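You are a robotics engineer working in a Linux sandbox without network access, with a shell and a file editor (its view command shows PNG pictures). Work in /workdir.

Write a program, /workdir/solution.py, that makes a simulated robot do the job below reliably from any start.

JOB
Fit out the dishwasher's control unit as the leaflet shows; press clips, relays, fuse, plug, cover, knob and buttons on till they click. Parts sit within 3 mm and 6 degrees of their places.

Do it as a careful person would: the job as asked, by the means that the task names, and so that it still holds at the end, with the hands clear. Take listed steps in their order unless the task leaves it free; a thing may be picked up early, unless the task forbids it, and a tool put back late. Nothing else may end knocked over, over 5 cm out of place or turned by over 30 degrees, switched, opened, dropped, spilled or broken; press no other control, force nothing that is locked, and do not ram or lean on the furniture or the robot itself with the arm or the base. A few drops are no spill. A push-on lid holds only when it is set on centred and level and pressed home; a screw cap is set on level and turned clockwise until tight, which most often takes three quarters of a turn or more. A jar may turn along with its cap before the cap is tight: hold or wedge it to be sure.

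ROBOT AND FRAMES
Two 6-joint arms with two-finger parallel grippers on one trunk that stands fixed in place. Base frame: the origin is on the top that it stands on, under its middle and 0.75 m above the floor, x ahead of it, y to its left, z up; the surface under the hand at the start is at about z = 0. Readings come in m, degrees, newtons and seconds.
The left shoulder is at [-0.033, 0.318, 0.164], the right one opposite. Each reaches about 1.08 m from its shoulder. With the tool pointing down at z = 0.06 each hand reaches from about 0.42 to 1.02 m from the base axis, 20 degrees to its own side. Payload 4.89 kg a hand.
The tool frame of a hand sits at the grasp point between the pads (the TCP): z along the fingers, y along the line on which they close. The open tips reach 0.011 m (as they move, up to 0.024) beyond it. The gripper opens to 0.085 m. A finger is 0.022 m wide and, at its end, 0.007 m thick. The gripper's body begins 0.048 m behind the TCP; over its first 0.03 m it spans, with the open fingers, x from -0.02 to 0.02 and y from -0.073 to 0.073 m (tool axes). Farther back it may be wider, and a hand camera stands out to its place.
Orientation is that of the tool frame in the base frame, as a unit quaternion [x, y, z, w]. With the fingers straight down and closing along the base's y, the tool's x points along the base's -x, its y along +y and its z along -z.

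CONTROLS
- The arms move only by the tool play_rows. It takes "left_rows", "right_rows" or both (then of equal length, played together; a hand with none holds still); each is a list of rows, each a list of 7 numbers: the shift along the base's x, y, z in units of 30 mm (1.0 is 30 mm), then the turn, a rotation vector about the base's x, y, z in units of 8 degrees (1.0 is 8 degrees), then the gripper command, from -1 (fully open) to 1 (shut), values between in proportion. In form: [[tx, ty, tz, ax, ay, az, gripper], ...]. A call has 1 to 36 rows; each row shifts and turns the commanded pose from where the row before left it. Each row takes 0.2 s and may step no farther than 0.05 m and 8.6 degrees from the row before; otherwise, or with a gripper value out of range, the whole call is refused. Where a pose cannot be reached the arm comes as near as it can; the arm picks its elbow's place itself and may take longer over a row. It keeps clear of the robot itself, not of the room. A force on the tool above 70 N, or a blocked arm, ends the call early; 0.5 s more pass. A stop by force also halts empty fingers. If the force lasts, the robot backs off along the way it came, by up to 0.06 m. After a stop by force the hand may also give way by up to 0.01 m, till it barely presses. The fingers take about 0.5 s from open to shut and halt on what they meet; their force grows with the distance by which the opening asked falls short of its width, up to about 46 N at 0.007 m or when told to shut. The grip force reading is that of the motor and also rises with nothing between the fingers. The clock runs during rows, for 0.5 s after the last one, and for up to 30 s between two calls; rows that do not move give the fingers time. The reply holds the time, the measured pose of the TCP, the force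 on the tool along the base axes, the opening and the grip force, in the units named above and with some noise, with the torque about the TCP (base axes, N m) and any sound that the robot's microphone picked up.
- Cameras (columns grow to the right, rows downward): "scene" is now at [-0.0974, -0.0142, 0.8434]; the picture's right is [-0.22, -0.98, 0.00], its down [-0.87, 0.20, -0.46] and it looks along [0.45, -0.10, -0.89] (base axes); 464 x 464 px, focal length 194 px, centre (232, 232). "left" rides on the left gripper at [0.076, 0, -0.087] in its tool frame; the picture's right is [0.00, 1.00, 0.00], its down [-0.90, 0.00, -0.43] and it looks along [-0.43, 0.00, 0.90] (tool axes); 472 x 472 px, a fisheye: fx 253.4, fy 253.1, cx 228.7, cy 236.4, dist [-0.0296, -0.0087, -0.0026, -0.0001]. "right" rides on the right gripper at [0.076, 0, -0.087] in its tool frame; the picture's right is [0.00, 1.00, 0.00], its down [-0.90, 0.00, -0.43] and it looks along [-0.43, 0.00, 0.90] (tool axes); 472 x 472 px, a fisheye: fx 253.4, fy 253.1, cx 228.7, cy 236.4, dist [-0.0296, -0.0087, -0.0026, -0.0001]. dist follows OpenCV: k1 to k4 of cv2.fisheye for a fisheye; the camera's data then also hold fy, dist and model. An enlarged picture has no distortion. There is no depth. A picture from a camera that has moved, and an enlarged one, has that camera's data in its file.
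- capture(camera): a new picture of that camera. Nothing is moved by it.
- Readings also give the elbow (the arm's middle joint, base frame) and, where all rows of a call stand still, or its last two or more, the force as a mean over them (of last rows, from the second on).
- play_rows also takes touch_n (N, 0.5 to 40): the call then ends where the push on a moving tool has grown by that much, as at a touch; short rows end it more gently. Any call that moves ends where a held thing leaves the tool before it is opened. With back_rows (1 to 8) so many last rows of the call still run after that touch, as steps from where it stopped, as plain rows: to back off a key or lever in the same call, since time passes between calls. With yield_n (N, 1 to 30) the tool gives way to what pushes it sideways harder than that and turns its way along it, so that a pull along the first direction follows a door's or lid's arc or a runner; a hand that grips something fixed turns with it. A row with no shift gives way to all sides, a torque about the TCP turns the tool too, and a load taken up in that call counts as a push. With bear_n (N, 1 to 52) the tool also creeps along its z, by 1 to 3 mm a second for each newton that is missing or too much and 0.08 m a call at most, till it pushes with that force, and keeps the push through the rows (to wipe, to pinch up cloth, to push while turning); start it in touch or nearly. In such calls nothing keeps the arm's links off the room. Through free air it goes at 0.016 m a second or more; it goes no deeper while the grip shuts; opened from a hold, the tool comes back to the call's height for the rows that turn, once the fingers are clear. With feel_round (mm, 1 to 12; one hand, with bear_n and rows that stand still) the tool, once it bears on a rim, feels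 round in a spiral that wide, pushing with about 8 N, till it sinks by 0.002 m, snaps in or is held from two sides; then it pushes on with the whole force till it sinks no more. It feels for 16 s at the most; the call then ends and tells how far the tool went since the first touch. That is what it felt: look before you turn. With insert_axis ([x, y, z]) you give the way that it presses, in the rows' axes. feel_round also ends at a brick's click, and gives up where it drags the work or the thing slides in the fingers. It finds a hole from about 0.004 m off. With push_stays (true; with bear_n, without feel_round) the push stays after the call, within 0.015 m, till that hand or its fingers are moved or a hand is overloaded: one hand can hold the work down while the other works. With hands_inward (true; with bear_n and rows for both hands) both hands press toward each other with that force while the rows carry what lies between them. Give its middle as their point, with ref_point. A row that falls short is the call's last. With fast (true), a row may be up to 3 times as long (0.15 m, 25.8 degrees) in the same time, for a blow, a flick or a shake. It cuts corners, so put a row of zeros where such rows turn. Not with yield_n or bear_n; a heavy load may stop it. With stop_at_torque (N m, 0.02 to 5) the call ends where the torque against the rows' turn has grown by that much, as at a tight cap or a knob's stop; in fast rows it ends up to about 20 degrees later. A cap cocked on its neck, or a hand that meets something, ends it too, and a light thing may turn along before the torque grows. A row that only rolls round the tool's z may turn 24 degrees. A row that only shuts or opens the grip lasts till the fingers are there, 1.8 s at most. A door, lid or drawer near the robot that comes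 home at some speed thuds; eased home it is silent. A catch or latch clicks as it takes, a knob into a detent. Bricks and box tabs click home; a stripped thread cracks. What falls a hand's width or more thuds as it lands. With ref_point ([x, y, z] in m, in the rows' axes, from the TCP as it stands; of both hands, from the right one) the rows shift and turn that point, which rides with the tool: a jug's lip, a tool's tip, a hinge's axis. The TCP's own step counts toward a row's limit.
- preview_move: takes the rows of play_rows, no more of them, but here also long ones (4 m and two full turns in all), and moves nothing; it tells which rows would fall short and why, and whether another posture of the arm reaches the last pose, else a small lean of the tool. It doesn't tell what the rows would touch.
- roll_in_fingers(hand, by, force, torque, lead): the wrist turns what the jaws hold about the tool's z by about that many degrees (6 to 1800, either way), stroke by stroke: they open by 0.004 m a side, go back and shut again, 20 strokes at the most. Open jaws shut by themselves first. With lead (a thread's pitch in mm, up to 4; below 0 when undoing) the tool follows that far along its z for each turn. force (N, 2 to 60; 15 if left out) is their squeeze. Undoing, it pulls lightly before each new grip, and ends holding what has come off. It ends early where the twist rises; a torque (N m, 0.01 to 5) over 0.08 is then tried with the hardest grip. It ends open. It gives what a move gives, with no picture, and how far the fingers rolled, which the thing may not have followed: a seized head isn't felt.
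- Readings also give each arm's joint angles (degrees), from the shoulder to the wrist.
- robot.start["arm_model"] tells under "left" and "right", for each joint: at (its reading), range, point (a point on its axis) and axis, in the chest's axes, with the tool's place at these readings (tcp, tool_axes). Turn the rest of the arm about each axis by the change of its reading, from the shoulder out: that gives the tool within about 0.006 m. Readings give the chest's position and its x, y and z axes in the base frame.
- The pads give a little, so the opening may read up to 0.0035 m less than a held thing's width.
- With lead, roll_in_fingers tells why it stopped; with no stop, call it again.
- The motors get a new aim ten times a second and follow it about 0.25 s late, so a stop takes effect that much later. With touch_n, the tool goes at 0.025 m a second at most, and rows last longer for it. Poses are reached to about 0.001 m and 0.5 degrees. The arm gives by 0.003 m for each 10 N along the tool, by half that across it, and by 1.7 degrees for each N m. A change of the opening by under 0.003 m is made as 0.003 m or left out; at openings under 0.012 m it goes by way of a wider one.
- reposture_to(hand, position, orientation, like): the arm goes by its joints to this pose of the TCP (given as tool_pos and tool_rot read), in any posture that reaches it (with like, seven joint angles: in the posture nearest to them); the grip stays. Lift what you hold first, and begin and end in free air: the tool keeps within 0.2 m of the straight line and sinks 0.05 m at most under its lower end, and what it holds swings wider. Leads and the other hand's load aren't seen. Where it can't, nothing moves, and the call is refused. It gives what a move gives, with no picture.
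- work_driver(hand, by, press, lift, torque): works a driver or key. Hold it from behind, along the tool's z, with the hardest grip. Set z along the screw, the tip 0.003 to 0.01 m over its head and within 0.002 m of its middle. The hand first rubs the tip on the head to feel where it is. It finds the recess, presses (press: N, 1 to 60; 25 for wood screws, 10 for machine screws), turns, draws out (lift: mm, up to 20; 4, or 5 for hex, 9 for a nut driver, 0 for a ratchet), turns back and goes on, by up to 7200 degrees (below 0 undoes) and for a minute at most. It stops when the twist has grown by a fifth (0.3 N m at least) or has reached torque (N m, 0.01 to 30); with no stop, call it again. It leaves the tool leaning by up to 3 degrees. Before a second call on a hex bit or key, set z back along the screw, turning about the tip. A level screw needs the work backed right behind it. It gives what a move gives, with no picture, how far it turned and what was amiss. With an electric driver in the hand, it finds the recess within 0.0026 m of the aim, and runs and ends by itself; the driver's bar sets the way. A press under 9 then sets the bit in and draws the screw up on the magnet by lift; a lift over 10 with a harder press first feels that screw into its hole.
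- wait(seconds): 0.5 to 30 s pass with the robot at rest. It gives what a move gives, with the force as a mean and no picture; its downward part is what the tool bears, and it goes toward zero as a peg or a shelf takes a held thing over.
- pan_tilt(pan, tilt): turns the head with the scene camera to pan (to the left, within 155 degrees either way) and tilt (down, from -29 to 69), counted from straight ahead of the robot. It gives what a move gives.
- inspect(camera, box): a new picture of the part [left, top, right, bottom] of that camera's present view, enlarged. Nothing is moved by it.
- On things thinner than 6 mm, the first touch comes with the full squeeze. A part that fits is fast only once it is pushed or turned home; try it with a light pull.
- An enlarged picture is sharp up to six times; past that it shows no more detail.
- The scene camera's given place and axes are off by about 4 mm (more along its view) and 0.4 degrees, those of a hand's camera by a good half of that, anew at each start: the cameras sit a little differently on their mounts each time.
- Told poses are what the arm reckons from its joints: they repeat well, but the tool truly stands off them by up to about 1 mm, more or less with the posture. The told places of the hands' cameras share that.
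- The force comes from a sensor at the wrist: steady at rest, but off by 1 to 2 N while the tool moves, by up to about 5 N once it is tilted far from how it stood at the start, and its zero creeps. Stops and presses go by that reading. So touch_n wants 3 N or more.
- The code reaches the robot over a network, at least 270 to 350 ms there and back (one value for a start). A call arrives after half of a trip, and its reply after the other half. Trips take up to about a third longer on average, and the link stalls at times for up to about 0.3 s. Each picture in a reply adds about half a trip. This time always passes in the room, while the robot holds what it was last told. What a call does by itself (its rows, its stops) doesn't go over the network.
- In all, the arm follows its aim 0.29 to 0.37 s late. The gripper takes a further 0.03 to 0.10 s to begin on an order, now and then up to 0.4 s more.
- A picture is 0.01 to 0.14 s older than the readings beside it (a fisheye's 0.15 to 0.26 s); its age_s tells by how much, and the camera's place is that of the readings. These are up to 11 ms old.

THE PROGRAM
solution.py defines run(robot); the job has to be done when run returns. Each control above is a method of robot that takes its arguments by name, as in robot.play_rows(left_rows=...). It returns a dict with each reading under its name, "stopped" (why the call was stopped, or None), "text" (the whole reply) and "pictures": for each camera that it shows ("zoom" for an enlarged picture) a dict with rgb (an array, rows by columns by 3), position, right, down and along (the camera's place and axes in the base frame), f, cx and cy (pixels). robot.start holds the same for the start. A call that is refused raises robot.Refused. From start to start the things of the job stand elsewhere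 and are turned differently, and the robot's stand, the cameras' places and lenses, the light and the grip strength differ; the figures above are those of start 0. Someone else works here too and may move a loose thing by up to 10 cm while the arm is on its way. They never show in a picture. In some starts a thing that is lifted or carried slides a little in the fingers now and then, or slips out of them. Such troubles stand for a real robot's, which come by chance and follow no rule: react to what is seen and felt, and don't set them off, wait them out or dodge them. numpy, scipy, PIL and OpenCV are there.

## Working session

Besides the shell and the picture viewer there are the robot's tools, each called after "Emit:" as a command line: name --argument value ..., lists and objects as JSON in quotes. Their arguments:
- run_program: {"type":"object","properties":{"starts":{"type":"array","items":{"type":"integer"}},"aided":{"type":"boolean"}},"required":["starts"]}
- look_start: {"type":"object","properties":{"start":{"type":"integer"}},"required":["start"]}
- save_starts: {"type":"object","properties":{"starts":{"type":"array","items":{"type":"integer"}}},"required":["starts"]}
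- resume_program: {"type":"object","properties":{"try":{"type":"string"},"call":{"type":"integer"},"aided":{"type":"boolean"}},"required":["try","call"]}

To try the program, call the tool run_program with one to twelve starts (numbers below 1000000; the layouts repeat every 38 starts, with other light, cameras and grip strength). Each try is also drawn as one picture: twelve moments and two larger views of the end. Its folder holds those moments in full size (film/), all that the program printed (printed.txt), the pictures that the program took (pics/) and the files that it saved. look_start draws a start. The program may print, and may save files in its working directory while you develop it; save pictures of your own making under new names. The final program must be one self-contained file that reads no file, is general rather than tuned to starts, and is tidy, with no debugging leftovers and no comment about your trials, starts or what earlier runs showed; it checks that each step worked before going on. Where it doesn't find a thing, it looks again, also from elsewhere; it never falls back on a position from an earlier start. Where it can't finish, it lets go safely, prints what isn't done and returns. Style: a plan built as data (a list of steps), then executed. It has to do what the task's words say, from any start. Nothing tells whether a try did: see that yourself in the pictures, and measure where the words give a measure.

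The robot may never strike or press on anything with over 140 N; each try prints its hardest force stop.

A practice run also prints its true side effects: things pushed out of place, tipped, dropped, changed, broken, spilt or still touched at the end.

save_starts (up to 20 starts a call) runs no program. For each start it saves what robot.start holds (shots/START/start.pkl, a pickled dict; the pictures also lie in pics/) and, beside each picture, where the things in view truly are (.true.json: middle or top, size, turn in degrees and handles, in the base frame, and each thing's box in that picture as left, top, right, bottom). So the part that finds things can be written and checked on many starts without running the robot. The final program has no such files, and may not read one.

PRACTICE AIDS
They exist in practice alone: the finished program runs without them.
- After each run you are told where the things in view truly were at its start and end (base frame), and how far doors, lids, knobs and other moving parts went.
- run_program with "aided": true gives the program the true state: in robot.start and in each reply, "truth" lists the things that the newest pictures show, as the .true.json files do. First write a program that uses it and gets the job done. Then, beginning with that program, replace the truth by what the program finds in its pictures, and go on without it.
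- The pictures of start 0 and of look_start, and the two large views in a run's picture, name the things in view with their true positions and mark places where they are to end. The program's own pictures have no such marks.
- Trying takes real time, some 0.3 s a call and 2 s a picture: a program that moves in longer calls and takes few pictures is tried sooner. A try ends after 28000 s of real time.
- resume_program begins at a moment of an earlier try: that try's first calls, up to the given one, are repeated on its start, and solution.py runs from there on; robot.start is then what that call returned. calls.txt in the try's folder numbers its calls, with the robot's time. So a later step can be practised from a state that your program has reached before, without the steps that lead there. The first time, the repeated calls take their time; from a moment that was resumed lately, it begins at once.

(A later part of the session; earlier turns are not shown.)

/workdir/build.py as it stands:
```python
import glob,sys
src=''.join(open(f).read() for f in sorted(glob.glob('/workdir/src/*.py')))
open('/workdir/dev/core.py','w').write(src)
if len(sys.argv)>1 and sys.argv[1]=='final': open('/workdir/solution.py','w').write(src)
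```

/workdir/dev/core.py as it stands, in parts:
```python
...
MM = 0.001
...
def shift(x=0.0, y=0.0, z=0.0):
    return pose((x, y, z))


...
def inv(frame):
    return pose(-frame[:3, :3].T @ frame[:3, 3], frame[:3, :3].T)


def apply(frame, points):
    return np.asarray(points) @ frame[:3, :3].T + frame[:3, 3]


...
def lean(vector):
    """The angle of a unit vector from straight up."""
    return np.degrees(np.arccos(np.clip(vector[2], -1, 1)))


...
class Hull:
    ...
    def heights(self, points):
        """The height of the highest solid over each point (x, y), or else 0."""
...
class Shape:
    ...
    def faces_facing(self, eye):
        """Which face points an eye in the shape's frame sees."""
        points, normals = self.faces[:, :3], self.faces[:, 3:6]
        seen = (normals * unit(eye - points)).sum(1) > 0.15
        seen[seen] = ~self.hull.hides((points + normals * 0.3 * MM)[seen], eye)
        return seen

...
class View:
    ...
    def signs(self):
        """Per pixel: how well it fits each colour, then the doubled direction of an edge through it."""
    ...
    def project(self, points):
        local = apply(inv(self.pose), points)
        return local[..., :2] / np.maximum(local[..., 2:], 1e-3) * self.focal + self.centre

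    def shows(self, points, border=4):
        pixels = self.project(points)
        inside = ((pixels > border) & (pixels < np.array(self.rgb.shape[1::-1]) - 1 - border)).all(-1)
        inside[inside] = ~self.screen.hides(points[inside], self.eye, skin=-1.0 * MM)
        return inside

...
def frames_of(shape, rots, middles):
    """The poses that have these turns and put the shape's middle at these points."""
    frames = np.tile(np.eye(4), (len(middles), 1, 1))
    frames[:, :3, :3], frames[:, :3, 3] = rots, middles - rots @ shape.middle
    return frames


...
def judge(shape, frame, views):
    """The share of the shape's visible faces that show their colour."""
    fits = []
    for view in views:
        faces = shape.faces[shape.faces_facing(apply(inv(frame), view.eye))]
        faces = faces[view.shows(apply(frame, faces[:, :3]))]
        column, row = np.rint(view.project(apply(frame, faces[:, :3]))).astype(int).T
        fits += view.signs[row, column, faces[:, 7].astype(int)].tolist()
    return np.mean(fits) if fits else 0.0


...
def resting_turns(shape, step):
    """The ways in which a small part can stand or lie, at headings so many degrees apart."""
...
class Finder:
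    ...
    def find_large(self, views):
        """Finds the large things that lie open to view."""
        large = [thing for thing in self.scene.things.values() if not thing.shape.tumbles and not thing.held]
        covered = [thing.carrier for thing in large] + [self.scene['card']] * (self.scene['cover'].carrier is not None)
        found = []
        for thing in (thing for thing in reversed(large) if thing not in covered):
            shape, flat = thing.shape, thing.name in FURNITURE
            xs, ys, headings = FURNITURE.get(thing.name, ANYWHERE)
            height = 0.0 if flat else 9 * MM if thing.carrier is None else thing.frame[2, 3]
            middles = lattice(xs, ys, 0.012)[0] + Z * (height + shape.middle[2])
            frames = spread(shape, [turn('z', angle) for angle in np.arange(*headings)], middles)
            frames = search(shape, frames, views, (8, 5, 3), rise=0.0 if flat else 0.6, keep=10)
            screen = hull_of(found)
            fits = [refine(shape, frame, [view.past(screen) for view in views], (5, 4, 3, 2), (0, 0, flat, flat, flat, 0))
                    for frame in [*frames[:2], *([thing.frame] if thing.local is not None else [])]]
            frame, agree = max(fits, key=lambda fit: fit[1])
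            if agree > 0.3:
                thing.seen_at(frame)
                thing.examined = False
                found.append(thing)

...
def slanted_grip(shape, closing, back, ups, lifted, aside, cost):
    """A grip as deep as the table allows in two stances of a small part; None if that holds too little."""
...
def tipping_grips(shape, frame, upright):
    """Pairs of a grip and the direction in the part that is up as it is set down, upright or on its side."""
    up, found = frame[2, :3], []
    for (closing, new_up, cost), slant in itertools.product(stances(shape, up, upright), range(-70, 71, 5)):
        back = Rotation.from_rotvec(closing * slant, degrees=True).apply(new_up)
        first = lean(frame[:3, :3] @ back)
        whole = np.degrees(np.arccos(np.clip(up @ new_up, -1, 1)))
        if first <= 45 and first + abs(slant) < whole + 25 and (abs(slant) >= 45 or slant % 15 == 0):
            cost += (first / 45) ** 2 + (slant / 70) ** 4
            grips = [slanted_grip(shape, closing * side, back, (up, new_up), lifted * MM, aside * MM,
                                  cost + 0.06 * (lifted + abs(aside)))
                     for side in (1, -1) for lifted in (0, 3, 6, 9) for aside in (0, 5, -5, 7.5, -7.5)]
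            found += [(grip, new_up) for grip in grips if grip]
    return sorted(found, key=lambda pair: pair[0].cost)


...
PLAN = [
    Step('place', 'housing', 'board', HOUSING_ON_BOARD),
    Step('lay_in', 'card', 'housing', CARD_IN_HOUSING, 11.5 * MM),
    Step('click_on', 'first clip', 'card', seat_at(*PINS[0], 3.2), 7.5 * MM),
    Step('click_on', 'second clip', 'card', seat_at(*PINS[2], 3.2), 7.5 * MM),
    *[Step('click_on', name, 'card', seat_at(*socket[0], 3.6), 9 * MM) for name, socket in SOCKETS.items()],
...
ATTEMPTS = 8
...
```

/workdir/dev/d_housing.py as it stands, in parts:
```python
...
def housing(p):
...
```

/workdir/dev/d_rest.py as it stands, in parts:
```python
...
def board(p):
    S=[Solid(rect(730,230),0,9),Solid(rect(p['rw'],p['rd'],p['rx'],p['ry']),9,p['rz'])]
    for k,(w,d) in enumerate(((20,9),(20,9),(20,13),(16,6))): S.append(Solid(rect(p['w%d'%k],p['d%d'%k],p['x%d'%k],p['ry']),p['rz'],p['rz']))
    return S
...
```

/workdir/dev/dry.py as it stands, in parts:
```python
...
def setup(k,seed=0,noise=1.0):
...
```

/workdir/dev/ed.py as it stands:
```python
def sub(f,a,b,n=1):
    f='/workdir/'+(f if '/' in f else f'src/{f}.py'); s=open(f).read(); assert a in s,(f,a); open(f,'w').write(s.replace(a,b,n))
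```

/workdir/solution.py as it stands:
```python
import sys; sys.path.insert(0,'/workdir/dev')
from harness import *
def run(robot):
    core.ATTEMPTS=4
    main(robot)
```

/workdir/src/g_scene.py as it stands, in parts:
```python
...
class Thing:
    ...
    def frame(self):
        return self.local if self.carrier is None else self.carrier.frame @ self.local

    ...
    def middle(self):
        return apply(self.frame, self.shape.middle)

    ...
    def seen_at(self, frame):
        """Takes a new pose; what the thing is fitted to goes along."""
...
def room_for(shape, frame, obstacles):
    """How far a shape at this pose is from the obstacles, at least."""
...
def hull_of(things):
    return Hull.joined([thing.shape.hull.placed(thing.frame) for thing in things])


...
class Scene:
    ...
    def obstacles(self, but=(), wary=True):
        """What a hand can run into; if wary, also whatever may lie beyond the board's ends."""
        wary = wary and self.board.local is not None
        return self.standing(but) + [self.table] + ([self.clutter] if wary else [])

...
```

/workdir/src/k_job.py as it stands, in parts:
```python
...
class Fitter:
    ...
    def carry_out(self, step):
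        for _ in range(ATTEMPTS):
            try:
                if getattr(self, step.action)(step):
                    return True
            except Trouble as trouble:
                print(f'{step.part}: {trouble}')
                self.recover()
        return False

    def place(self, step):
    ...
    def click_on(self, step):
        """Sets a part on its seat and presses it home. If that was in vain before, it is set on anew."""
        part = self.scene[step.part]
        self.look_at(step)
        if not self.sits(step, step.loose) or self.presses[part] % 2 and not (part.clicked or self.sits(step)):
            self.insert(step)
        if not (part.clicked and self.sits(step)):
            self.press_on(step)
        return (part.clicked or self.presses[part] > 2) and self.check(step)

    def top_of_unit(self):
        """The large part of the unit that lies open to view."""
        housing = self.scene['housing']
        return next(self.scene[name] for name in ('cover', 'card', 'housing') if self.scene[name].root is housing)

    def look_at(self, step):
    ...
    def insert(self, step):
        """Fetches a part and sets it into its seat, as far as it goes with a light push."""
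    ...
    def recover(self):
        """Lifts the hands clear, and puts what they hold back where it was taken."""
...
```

```bash
cd /workdir && cat dev/dry.py dev/dryall.sh; cat src/b_solids.py
```

```text
"""dry run of the planning on true layouts, no physics"""
import sys,pickle,time; sys.path.insert(0,'/workdir/dev')
import core
from core import *
np.set_printoptions(suppress=True,linewidth=200,precision=2)
T=pickle.load(open('/workdir/truth.pkl','rb'))
S0=pickle.load(open('/workdir/shots/0/start.pkl','rb'))
class Fake:
    class Refused(Exception): pass
    def __init__(s): s.start=S0
    def preview_move(s,**k): return {'every row is in reach':1}
NAMES={'board':'parts board','leaflet':'leaflet','housing':'housing','card':'circuit card','cover':'cover','first clip':'clip','second clip':'clip','first blue relay':'blue relay','second blue relay':'blue relay','orange relay':'orange','fuse':'fuse','plug':'plug','knob':'knob','green button':'green button','red button':'red button'}
def frame_of(name,shape,t,board,rng):
    c=np.array(t['centre'],float); yaw=turn('z',t['yaw']); tilt=t.get('tilt',0)
    if name=='board': return shift(c[0],c[1],0)@yaw
    if name=='leaflet': return shift(c[0],c[1],0)@yaw
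    if tilt==0: cands=[yaw]
    elif shape.tumbles and not shape.is_round and 60<tilt<120:
        cands=[yaw@turn('y',p)@turn('x',s*tilt) for s in (1,-1) for p in range(-24,25,3)]
    else: cands=[turn('z',a)@turn('x',tilt)@turn('z',-a)@yaw for a in range(0,360,5)]
    fr=frames_of(shape,np.array([f[:3,:3] for f in cands]),np.tile(c,(len(cands),1)))
    def cost(f):
        z=apply(f,shape.corners)[:,2]
        return abs(np.ptp(z)-np.ptp(t['foot_top_z']))*(0 if shape.is_round else .5)+max(0,-room_for(shape,f,board))+rng.random()*1e-4
    return min(fr,key=cost)
def setup(k,seed=0,noise=1.0):
    rng=np.random.default_rng(k+100*seed); F=Fitter(Fake()); sc=F.scene; left=list(T[k]); 
    for name,key in NAMES.items():
        t=next((t for t in left if key in t['name']),None)
        if t is None: t=next(t for t in T[0] if key in t['name'])
        else: left.remove(t)
        sc[name].local=frame_of(name,sc[name].shape,t,[sc.board,sc.table] if name!='board' else None,rng)
    F.log=[]; F.travel=0
    def examine(t):
        if not t.examined and not t.shape.tumbles: t.seen_at(shift(*rng.normal(size=2)*.3*MM*noise,0)@t.frame)
        if t.shape.is_round: t.seen_at(t.frame@turn('z',heading(sc.board.frame[:3,0]@t.frame[:3,:3])))
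        t.examined=True; return True
    F.finder.examine=examine; F.finder.confirm=lambda *a,**k:None; F.finder.follow_load=lambda *a:None; F.finder.survey=lambda *a:None
    for h in F.hands:
        def mk(h):
            def play(poses,**o):
                h.tool=poses[-1]; j=h.chain.solve(h.tool,margin=0)
                if j is not None: h.joints=j
                h.gap=h.opening if h.opening>0 or not h.want else h.want
                if 'bear_n' in o and o['bear_n']>15: h.clicked=True
            h.play=play; h.want=0; h.view=lambda *a,**k:None
            take=h.take; lower=h.lower; let=h.let_go
            def tk(t,g):
                h.want=g.width; F.log.append(f'{h.side[0]}:{t.name.split()[0][:3]}{t.name.split()[-1][:1]}'); take(t,g)
            def lg(o):
                h.want=0; t=h.load; let(o); f=t.frame
                if t.shape.tumbles and apply(f,t.shape.corners)[:,2].min()<0.012:
                    up=face_up(t.shape,f[2,:3]); rot=Rotation.align_vectors([Z],[f[:3,:3]@up])[0].as_matrix()@f[:3,:3]
                    g=frames_of(t.shape,rot[None],t.middle[None])[0]; t.local=shift(z=apply(f,t.shape.corners)[:,2].min()-apply(g,t.shape.corners)[:,2].min())@g
            def lw(goal,beyond=0,force=5): play([goal]); return 0
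            h.take=tk; h.lower=lw; h.let_go=lg
        mk(h)
    return F
def shove(F,t,rng):
    sc=F.scene; others=[o for o in sc.obstacles([t]) if o is not sc.board and o is not sc.table]
    for _ in range(50):
        a=rng.uniform(0,6.3); m=t.middle+rng.uniform(.04,.1)*np.array([np.cos(a),np.sin(a),0]); f=t.frame
        up=face_up(t.shape,f[2,:3]); rot=Rotation.align_vectors([Z],[f[:3,:3]@up])[0].as_matrix()@f[:3,:3]
        if t.shape.tumbles and rng.random()<.3: rs=resting_turns(t.shape,30); rot=rs[rng.integers(len(rs))][:3,:3]
        g=frames_of(t.shape,(turn('z',rng.uniform(-25,25))[:3,:3]@rot)[None],m[None])[0]
        g=shift(z=hull_of([sc.board]).heights(m[None])[0]-apply(g,t.shape.corners)[:,2].min())@g
        if room_for(t.shape,g,others)>3*MM and room_for(t.shape,g,[sc.board])>-.1*MM and m[0]>.13:
            t.local=g; t.examined=False; return
def dry(k,seed=0,verbose=False):
    F=setup(k,seed); msgs=[]; core.print=lambda *a:msgs.append(' '.join(map(str,a))); t=time.process_time(); core.ATTEMPTS=3
    rng=np.random.default_rng(k+1000*seed)
    for st in PLAN:
        if seed and rng.random()<0.5: shove(F,F.scene[st.part],rng)
        if not F.carry_out(st): break
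    else: st=None
    print(k,'OK ' if st is None else 'FAIL',len(F.log),'%.0fs'%(time.process_time()-t),' '.join(F.log[-40:]) if verbose else '',dict(Counter(msgs)) or '',flush=True)
    return F
if __name__=='__main__':
    for k in eval(sys.argv[1]): dry(k,int(sys.argv[2]) if len(sys.argv)>2 else 0,len(sys.argv)>3)
#!/bin/bash
cd /workdir; (timeout 550 python dev/dry.py "range(0,38,2)" $1 > /tmp/dry0.txt 2>&1 &  timeout 550 python dev/dry.py "range(1,38,2)" $1 > /tmp/dry1.txt 2>&1; wait); sort -n /tmp/dry0.txt /tmp/dry1.txt | awk '/OK/&&NF<=4{printf "%s:%s,%s ",$1,$3,$4; next}{print "\n"$0}'


# ------------------------------------------------------------------ solids

ANY = (-999, 999)
COLOURS = {  # ranges of hue, saturation and brightness, where the table's grey is 1
    'black': (ANY, (-1, 0.45), (-1, 0.75)),
    'grey': (ANY, (-1, 0.24), (0.6, 99)),
    'white': (ANY, (-1, 0.24), (1.3, 99)),
    'red': ((-14, 11), (0.38, 9), (0.3, 99)),
    'orange': ((12, 26.5), (0.45, 9), (0.5, 99)),
    'wood': ((22, 41), (0.25, 9), (0.5, 99)),
    'yellow': ((41, 66), (0.28, 9), (0.5, 99)),
    'green': ((112, 155), (0.25, 9), (0.2, 99)),
    'blue': ((198, 242), (0.28, 9), (0.25, 99)),
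    'purple': ((252, 295), (0.28, 9), (0.25, 99)),
}


def rect(width, depth, x=0.0, y=0.0):
    """A rectangle's corners, counter-clockwise."""
    return np.array([[-1, -1], [1, -1], [1, 1], [-1, 1]]) * [width / 2, depth / 2] + [x, y]


def circle(diameter, x=0.0, y=0.0):
    angles = np.linspace(0, 2 * np.pi, 32 if diameter > 10.5 else 16, endpoint=False)
    return np.c_[np.cos(angles), np.sin(angles)] * diameter / 2 + [x, y]


def at_height(outline, z):
    return np.c_[outline, np.full(len(outline), z)] * MM


class Solid:
    """A convex body between a lower and an upper outline.

    A solid of no height is a mark on a face: a hole or a print. A plain solid
    hides things and can be bumped into, but its edges are not looked for.
    """

    def __init__(self, outline, bottom, top, colour=None, upper=None, plain=False, facing=1, rounding=0.0):
        self.lower = at_height(outline, bottom)
        self.upper = at_height(outline if upper is None else upper, top)
        self.colour, self.plain, self.facing, self.rounding = colour, plain, facing, rounding * MM
        self.flat = bottom == top

    def side_normals(self):
        return unit(np.cross(np.roll(self.lower, -1, 0) - self.lower, self.upper - self.lower))

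    def planes(self):
        """Rows (normal, offset) of the faces; a point is inside where normal . point < offset."""
        sides = self.side_normals()
        planes = np.c_[sides, (sides * self.lower).sum(1)][::max(1, len(sides) // 16)]
        return np.vstack([planes, [0, 0, 1, self.upper[0, 2]], [0, 0, -1, -self.lower[0, 2]]])

    def edges(self):
        """Tuples (start, end, the normals of both faces, whether it shows only as an outline)."""
        up = np.array([0.0, 0.0, 1.0])
        ends = zip(self.lower, np.roll(self.lower, -1, 0), self.upper, np.roll(self.upper, -1, 0))
        if self.flat:
            return [(a, b, up * self.facing, up * self.facing, False) for a, b, _, _ in ends]
        sides, found = self.side_normals(), []
        for i, (a, b, c, d) in enumerate(ends):
            found += [(a, b, sides[i], -up, False), (c, d, sides[i], up, False),
                      (a, c, sides[i], sides[i - 1], len(sides) > 4)]
        return found

    def patches(self, spacing):
        """Rows (point, normal, area) that cover the surface evenly."""
        rows = []
        caps = [(self.upper, self.facing)] if self.flat else [(self.upper, 1), (self.lower, -1)]
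        for outline, side in caps:
            low, size = outline.min(0), np.ptp(outline, axis=0)
            counts = np.ceil(size[:2] / spacing).astype(int)
            for u, v in itertools.product(*[(np.arange(n) + 0.5) / n for n in counts]):
                if len(outline) == 4 or np.hypot(u - 0.5, v - 0.5) < 0.5:
                    rows.append([*(low + size * [u, v, 0]), 0, 0, side, np.prod(size[:2] / counts)])
        if self.flat:
            return rows
        normals = self.side_normals()
        lengths = np.linalg.norm(np.roll(self.lower, -1, 0) - self.lower, axis=1)
        height = self.upper[0, 2] - self.lower[0, 2]
        across, upward = max(8, int(lengths.sum() / spacing)), int(np.ceil(height / spacing))
        way = np.interp((np.arange(across) + 0.5) / across * lengths.sum(),
                        np.r_[0, np.cumsum(lengths)], np.arange(len(lengths) + 1))
        for place, v in itertools.product(way, (np.arange(upward) + 0.5) / upward):
            i, ring = int(place), self.lower * (1 - v) + self.upper * v
            point = ring[i] + (ring[(i + 1) % len(ring)] - ring[i]) * (place - i)
            rows.append([*point, *normals[i], lengths.sum() * height / across / upward])
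        return rows


class Hull:
    """Convex solids as planes, to tell what they hide and how near they are."""

    def __init__(self, planes):
        self.planes = planes

    @classmethod
    def of(cls, solids):
        return cls([solid.planes() for solid in solids if not solid.flat])

    @classmethod
    def joined(cls, hulls):
        return cls([planes for hull in hulls for planes in hull.planes])

    def placed(self, frame):
        back = inv(frame)
        return Hull([np.c_[p[:, :3] @ back[:3, :3], p[:, 3] - p[:, :3] @ back[:3, 3]] for p in self.planes])

    def _stacked(self):
        return np.vstack(self.planes), np.cumsum([0] + [len(p) for p in self.planes[:-1]])

    def distance(self, points):
        """How far each point is outside the solids, at least; negative inside."""
        if not self.planes:
            return np.ones(len(points))
        planes, starts = self._stacked
        return np.maximum.reduceat(planes[:, :3] @ points.T - planes[:, 3:], starts).min(0)

    def heights(self, points):
        """The height of the highest solid over each point (x, y), or else 0."""
        heights = np.zeros(len(points))
        for planes in self.planes:
            upward = np.where(np.abs(planes[:, 2]) < 1e-9, 1e-9, planes[:, 2])
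            levels = (planes[:, 3] - points[:, :2] @ planes[:, :2].T) / upward
            top, bottom = levels[:, upward > 0].min(1), levels[:, upward < 0].max(1)
            heights = np.maximum(heights, np.where(top > bottom, top, 0))
        return heights

    def hides(self, points, eye, skin=0.15 * MM):
        """Whether the line from each point to the eye passes through a solid."""
        if not self.planes or not len(points):
            return np.zeros(len(points), bool)
        planes, starts = self._stacked
        out = planes[:, :3] @ points.T - planes[:, 3:] + skin
        rate = (planes[:, :3] @ eye - planes[:, 3] + skin)[:, None] - out
        crossing = -out / np.where(np.abs(rate) < 1e-12, 1e-12, rate)
        enter = np.maximum.reduceat(np.where(rate < 0, crossing, 0), starts)
        leave = np.minimum.reduceat(np.where(rate < 0, 1, crossing), starts)
        return ((np.maximum(enter, 0) < leave) & (leave < 1)).any(0)


class Shape:
    """A rigid thing made of solids, with sample points on its edges and faces.

    Its clarity is the share of its edges that have enough contrast to be seen.
    """
    is_round, tumbles = False, False

    def __init__(self, solids, spacing, clarity=1.0):
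        self.solids, self.clarity, spacing = solids, clarity, spacing * MM
        self.hull = Hull.of(solids)
        self.corners = np.vstack([np.vstack([s.lower, s.upper]) for s in solids])
        self.middle, self.extent = (self.corners.min(0) + self.corners.max(0)) / 2, np.ptp(self.corners, axis=0)
        self.radius = np.linalg.norm(self.corners - self.middle, axis=1).max()
        rows = []
        for solid in (s for s in solids if not s.plain):
            for start, end, first, second, smooth in solid.edges():
                count = max(int(np.linalg.norm(end - start) / spacing + 0.637), 0 if smooth else 1)
                rows += [[*(start + (end - start) * (k + 0.5) / count), *unit(end - start), *first, *second,
                          smooth, solid.rounding] for k in range(count)]
        self.edges = np.array(rows).reshape(-1, 14)
        faces = np.array([[*row, list(COLOURS).index(s.colour)]
                          for s in solids if s.colour for row in s.patches(spacing * 1.5)]).reshape(-1, 8)
        self.faces = faces[self.hull.distance(faces[:, :3] + faces[:, 3:6] * 0.3 * MM) > 0]

    def probes(self):
        """Points on all edges, to test for collisions."""
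        step = np.clip(self.radius / 40, 2 * MM, 6 * MM)
        points = np.vstack([np.linspace(start, end, int(np.linalg.norm(end - start) / step) + 2)
                            for solid in self.solids if not solid.flat for start, end, *_ in solid.edges()])
        return points[np.unique(np.rint(points / step * 2), axis=0, return_index=True)[1]]

    def distance(self, points, within):
        """The least distance of the points from the shape, if that is within so much."""
        off_box = (np.abs(points - self.middle) - self.extent / 2).max(1)
        near = off_box < within
        return np.maximum(self.hull.distance(points[near]), off_box[near]).min(initial=within) if near.any() else within

    def edges_facing(self, eye):
        """Which edge points an eye in the shape's frame sees, and where they seem to lie."""
        points, ways, first, second, smooth, rounding = np.split(self.edges, [3, 6, 9, 12, 13], axis=1)
        sight = unit(eye - points)
        a, b, along = ((vectors * sight).sum(1, keepdims=True) for vectors in (first, second, ways))
        seen = (np.where(smooth > 0, a * b < 0, np.maximum(a, b) > 0.12) & (np.abs(along) < 0.93))[:, 0]
        seen[seen] = ~self.hull.hides(points[seen], eye)
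        outward = unit(np.where(a * b < 0, first * np.abs(b) + second * np.abs(a), first + second))
        return seen, points + rounding * (outward - first - second)

    def faces_facing(self, eye):
        """Which face points an eye in the shape's frame sees."""
        points, normals = self.faces[:, :3], self.faces[:, 3:6]
        seen = (normals * unit(eye - points)).sum(1) > 0.15
        seen[seen] = ~self.hull.hides((points + normals * 0.3 * MM)[seen], eye)
        return seen

    @functools.cache
    def clues(self, count):
        """About so many edge points, and half as many face points, to search by."""
        edges, faces, above = self.edges, self.faces, np.array([0, 0, 5.0])
        if not self.tumbles:
            edges, faces = edges[self.edges_facing(above)[0]], faces[self.faces_facing(above)]
        shuffle, colours = np.random.default_rng(0).permutation, np.unique(faces[:, 7])
        faces = [shuffle(faces[faces[:, 7] == colour])[:count // 2 // len(colours)] for colour in colours]
        return np.float32(shuffle(edges)[:count]), np.float32(np.vstack(faces))

    def alike(self, first, second, distance, angle):
        """Whether two poses look the same."""
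        cosines = (first[:3, :3] * second[:3, :3]).sum(0)
        across = 1 if self.is_round else abs(cosines[0]) if self.tumbles else cosines[0]
        return (np.linalg.norm(apply(first, self.middle) - apply(second, self.middle)) < distance
                and min(cosines[2], across) > np.cos(np.radians(angle)))
```

```bash
cd /workdir
cat > /tmp/e.py <<'E'
import sys; sys.path.insert(0,'/workdir/dev')
from ed import sub
sub('e_search','''    """The share of the shape's visible faces that show their colour."""
    fits = []
    for view in views:
        faces = shape.faces[shape.faces_facing(apply(inv(frame), view.eye))]
        faces = faces[view.shows(apply(frame, faces[:, :3]))]
        column, row = np.rint(view.project(apply(frame, faces[:, :3]))).astype(int).T
        fits += view.signs[row, column, faces[:, 7].astype(int)].tolist()
    return np.mean(fits) if fits else 0.0
''','''    """The share of the shape's visible faces that show their colour; less if most of it is hidden."""
    fits, facing = [], 1
    for view in views:
        faces = shape.faces[shape.faces_facing(apply(inv(frame), view.eye))]
        facing += len(faces)
        faces = faces[view.shows(apply(frame, faces[:, :3]))]
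        column, row = np.rint(view.project(apply(frame, faces[:, :3]))).astype(int).T
        fits += view.signs[row, column, faces[:, 7].astype(int)].tolist()
    return sum(fits) / max(len(fits), 0.6 * facing)
''')
sub('i_finder','''        thing.seen_at(frame)
        for twin in''','''        thing.seen_at(frame)
        thing.guesses = []
        for twin in''')
sub('k_job','''        for _ in range(ATTEMPTS):
            try:
                if getattr(self, step.action)(step):
                    return True
            except Trouble as trouble:
                print(f'{step.part}: {trouble}')
                self.recover()
        return False
''','''        part = self.scene[step.part]
        for attempt in range(1, ATTEMPTS + 1):
            try:
                if getattr(self, step.action)(step):
                    return True
            except Trouble as trouble:
                print(f'{step.part}: {trouble}')
                self.recover()
                part.examined = False
            if attempt % 3 == 0 and part.shape.tumbles and part.carrier is None and not part.clicked:
                part.local = None  # it may have been mistaken, so it is searched for afresh
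        return False
''')
sub('j_planner','''        whole = np.degrees(np.arccos(np.clip(up @ new_up, -1, 1)))
        if first <= 45 and first + abs(slant) < whole + 25 and (abs(slant) >= 45 or slant % 15 == 0):
            cost += (first / 45) ** 2 + (slant / 70) ** 4
            grips = [slanted_grip(shape, closing * side, back, (up, new_up), lifted * MM, aside * MM,
                                  cost + 0.06 * (lifted + abs(aside)))
                     for side in (1, -1) for lifted in (0, 3, 6, 9) for aside in (0, 5, -5, 7.5, -7.5)]
''','''        needless = first + abs(slant) > np.degrees(np.arccos(np.clip(up @ new_up, -1, 1))) + 25
        if first < 46 and (abs(slant) >= 45 or slant % 15 == 0):
            cost += (first / 45) ** 2 + (slant / 70) ** 4 + needless
            grips = [slanted_grip(shape, closing * side, back, (up, new_up), lifted * MM, aside * MM,
                                  cost + 0.06 * (lifted + abs(aside)))
                     for side in (1, -1) for lifted in (0, 3, 6, 9)
                     for aside in ((0,) if needless else (0, 5, -5, 7.5, -7.5))]
''')
E
python /tmp/e.py && python build.py && cat > dev/drop.py <<'E'
"""planning test: a small part lies anywhere; prints a map of failures"""
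from dry import *
def rest(F,t,xy,rng):
    sc=F.scene; rs=resting_turns(t.shape,15); rot=rs[rng.integers(len(rs))][:3,:3]
    if t.shape.is_round and rng.random()<.4: rot=rs[rng.integers(2)][:3,:3]
    g=frames_of(t.shape,rot[None],np.array([[*xy,0.12]]))[0]; obs=sc.obstacles([t],wary=False)
    for _ in range(200):
        r=room_for(t.shape,g,obs)
        if r<.05*MM: break
        g=shift(z=-r)@g
    m=apply(g,t.shape.middle); low=apply(g,t.shape.corners)[:,2].min()
    if low-hull_of(obs).heights(m[None])[0]>2*MM or low>0.064: return None
    return g
def one(i,region):
    rng=np.random.default_rng(i); k=int(rng.integers(38)); F=setup(k); sc=F.scene; msgs=[]; core.print=lambda *a:msgs.append(' '.join(map(str,a))); core.ATTEMPTS=2
    n=int(rng.choice([2,3,4,5,6,7,8,10,11,12]))
    for st in PLAN[:n]:
        t=sc[st.part]
        if st.action=='place': t.local=sc.board.frame@st.seat
        else: t.carrier,t.local=sc[st.base],st.seat
    t=sc[PLAN[n].part]
    while True:
        xy=(sc['housing'].middle[:2]+rng.uniform(-1,1,2)*[.085,.13]) if region=='unit' else (rng.uniform(.1,.6),rng.uniform(-.62,.5))
        g=rest(F,t,xy,rng)
        if g is not None: break
    t.local=g; t0=time.process_time(); m=t.middle; l=lean(g[:3,2]); rel=apply(inv(sc['housing'].frame),m)
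    ok=F.carry_out(PLAN[n])
    print(i,'OK' if ok else 'FAIL',k,t.name,(m*1e3).round(),'rel',(rel*1e3).round(),'lean %.0f'%l,len(F.log),'%.0fs'%(time.process_time()-t0),set(msgs) or '',flush=True)
    return F
if __name__=='__main__':
    for i in eval(sys.argv[1]): one(i,sys.argv[2])
E
cd dev; (timeout 500 python drop.py "range(0,200)" table > /tmp/d0.txt 2>&1 & timeout 500 python drop.py "range(200,400)" unit > /tmp/d1.txt 2>&1; wait); for f in /tmp/d0.txt /tmp/d1.txt; do grep -c OK $f; grep -v OK $f | cut -c1-150; done
```

```text
179
97 FAIL 5 plug [316. -38.  21.] rel [-82.  48.  12.] lean 90 0 45s {'plug: no hand can take the plug'}
113 FAIL 10 first clip [ 175. -458.    8.] rel [338. -93.  -1.] lean 90 0 20s {'first clip: no hand can take the first clip'}
120 FAIL 12 green button [ 129. -339.    9.] rel [ 219. -139.    0.] lean 90 0 55s {'green button: no hand can take the green button'}
82
200 FAIL 1 plug [276.  -6.  40.] rel [-13.  12.  31.] lean 0 0 40s {'plug: no hand can take the plug'}
212 FAIL 0 fuse [ 233. -125.   39.] rel [  5. -35.  30.] lean 0 0 41s {'fuse: no hand can take the fuse'}
219 FAIL 5 plug [ 268. -175.   39.] rel [55. -0. 30.] lean 180 0 13s {'plug: no hand can take the plug'}
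237 FAIL 29 orange relay [ 239. -248.   24.] rel [128. -29.  16.] lean 180 0 28s {'orange relay: no hand can take the orange relay'}
242 FAIL 28 first clip [303. -35.  20.] rel [-85.  35.  11.] lean 0 0 40s {'first clip: no hand can take the first clip'}
259 FAIL 7 fuse [272. -83.  39.] rel [-36.   6.  30.] lean 180 0 14s {'fuse: no hand can take the fuse'}
279 FAIL 21 first clip [ 233. -142.   34.] rel [ 19. -31.  25.] lean 0 0 46s {'first clip: no hand can take the first clip'}
```

```bash
cd /workdir && tail -n 400 /tmp/mem.log | sort -k3 -n | tail -2; free -m; cp solution.py dev/stub.py; python build.py final && wc -l solution.py && python -c "import ast;ast.parse(open('solution.py').read())" && head -40 solution.py
```

```text
01:13:32 308 3676
01:13:42 302 3682
               total        used        free      shared  buff/cache   available
Mem:            3984         361        3563          13         293        3623
Swap:              0           0           0
1902 solution.py
"""Fits out the dishwasher's control unit, step by step as its leaflet shows.

Lengths are in metres (in millimetres where a part's shape is written down),
angles in degrees, and poses are 4 x 4 matrices in the robot's base frame.
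"""
import functools
import itertools
from collections import Counter
from typing import NamedTuple

import cv2
import numpy as np
from scipy.spatial.transform import Rotation

MM = 0.001


class Trouble(Exception):
    """Something did not go as planned; the step has to be looked at anew."""


class NoWay(Trouble):
    """A hand cannot get to a pose."""


# ---------------------------------------------------------------- geometry

def turn(axis, degrees):
    """The pose that only turns about the axis 'x', 'y' or 'z'."""
    return pose(rot=Rotation.from_euler(axis, degrees, degrees=True).as_matrix())


def pose(at=(0, 0, 0), rot=np.eye(3)):
    result = np.eye(4)
    result[:3, :3], result[:3, 3] = rot, at
    return result


def shift(x=0.0, y=0.0, z=0.0):
    return pose((x, y, z))
```

```bash
cd /workdir && sort -k2 -n /tmp/mem.log | tail -2
```

```text
00:05:48 2104 1880
00:46:10 2117 1866
```

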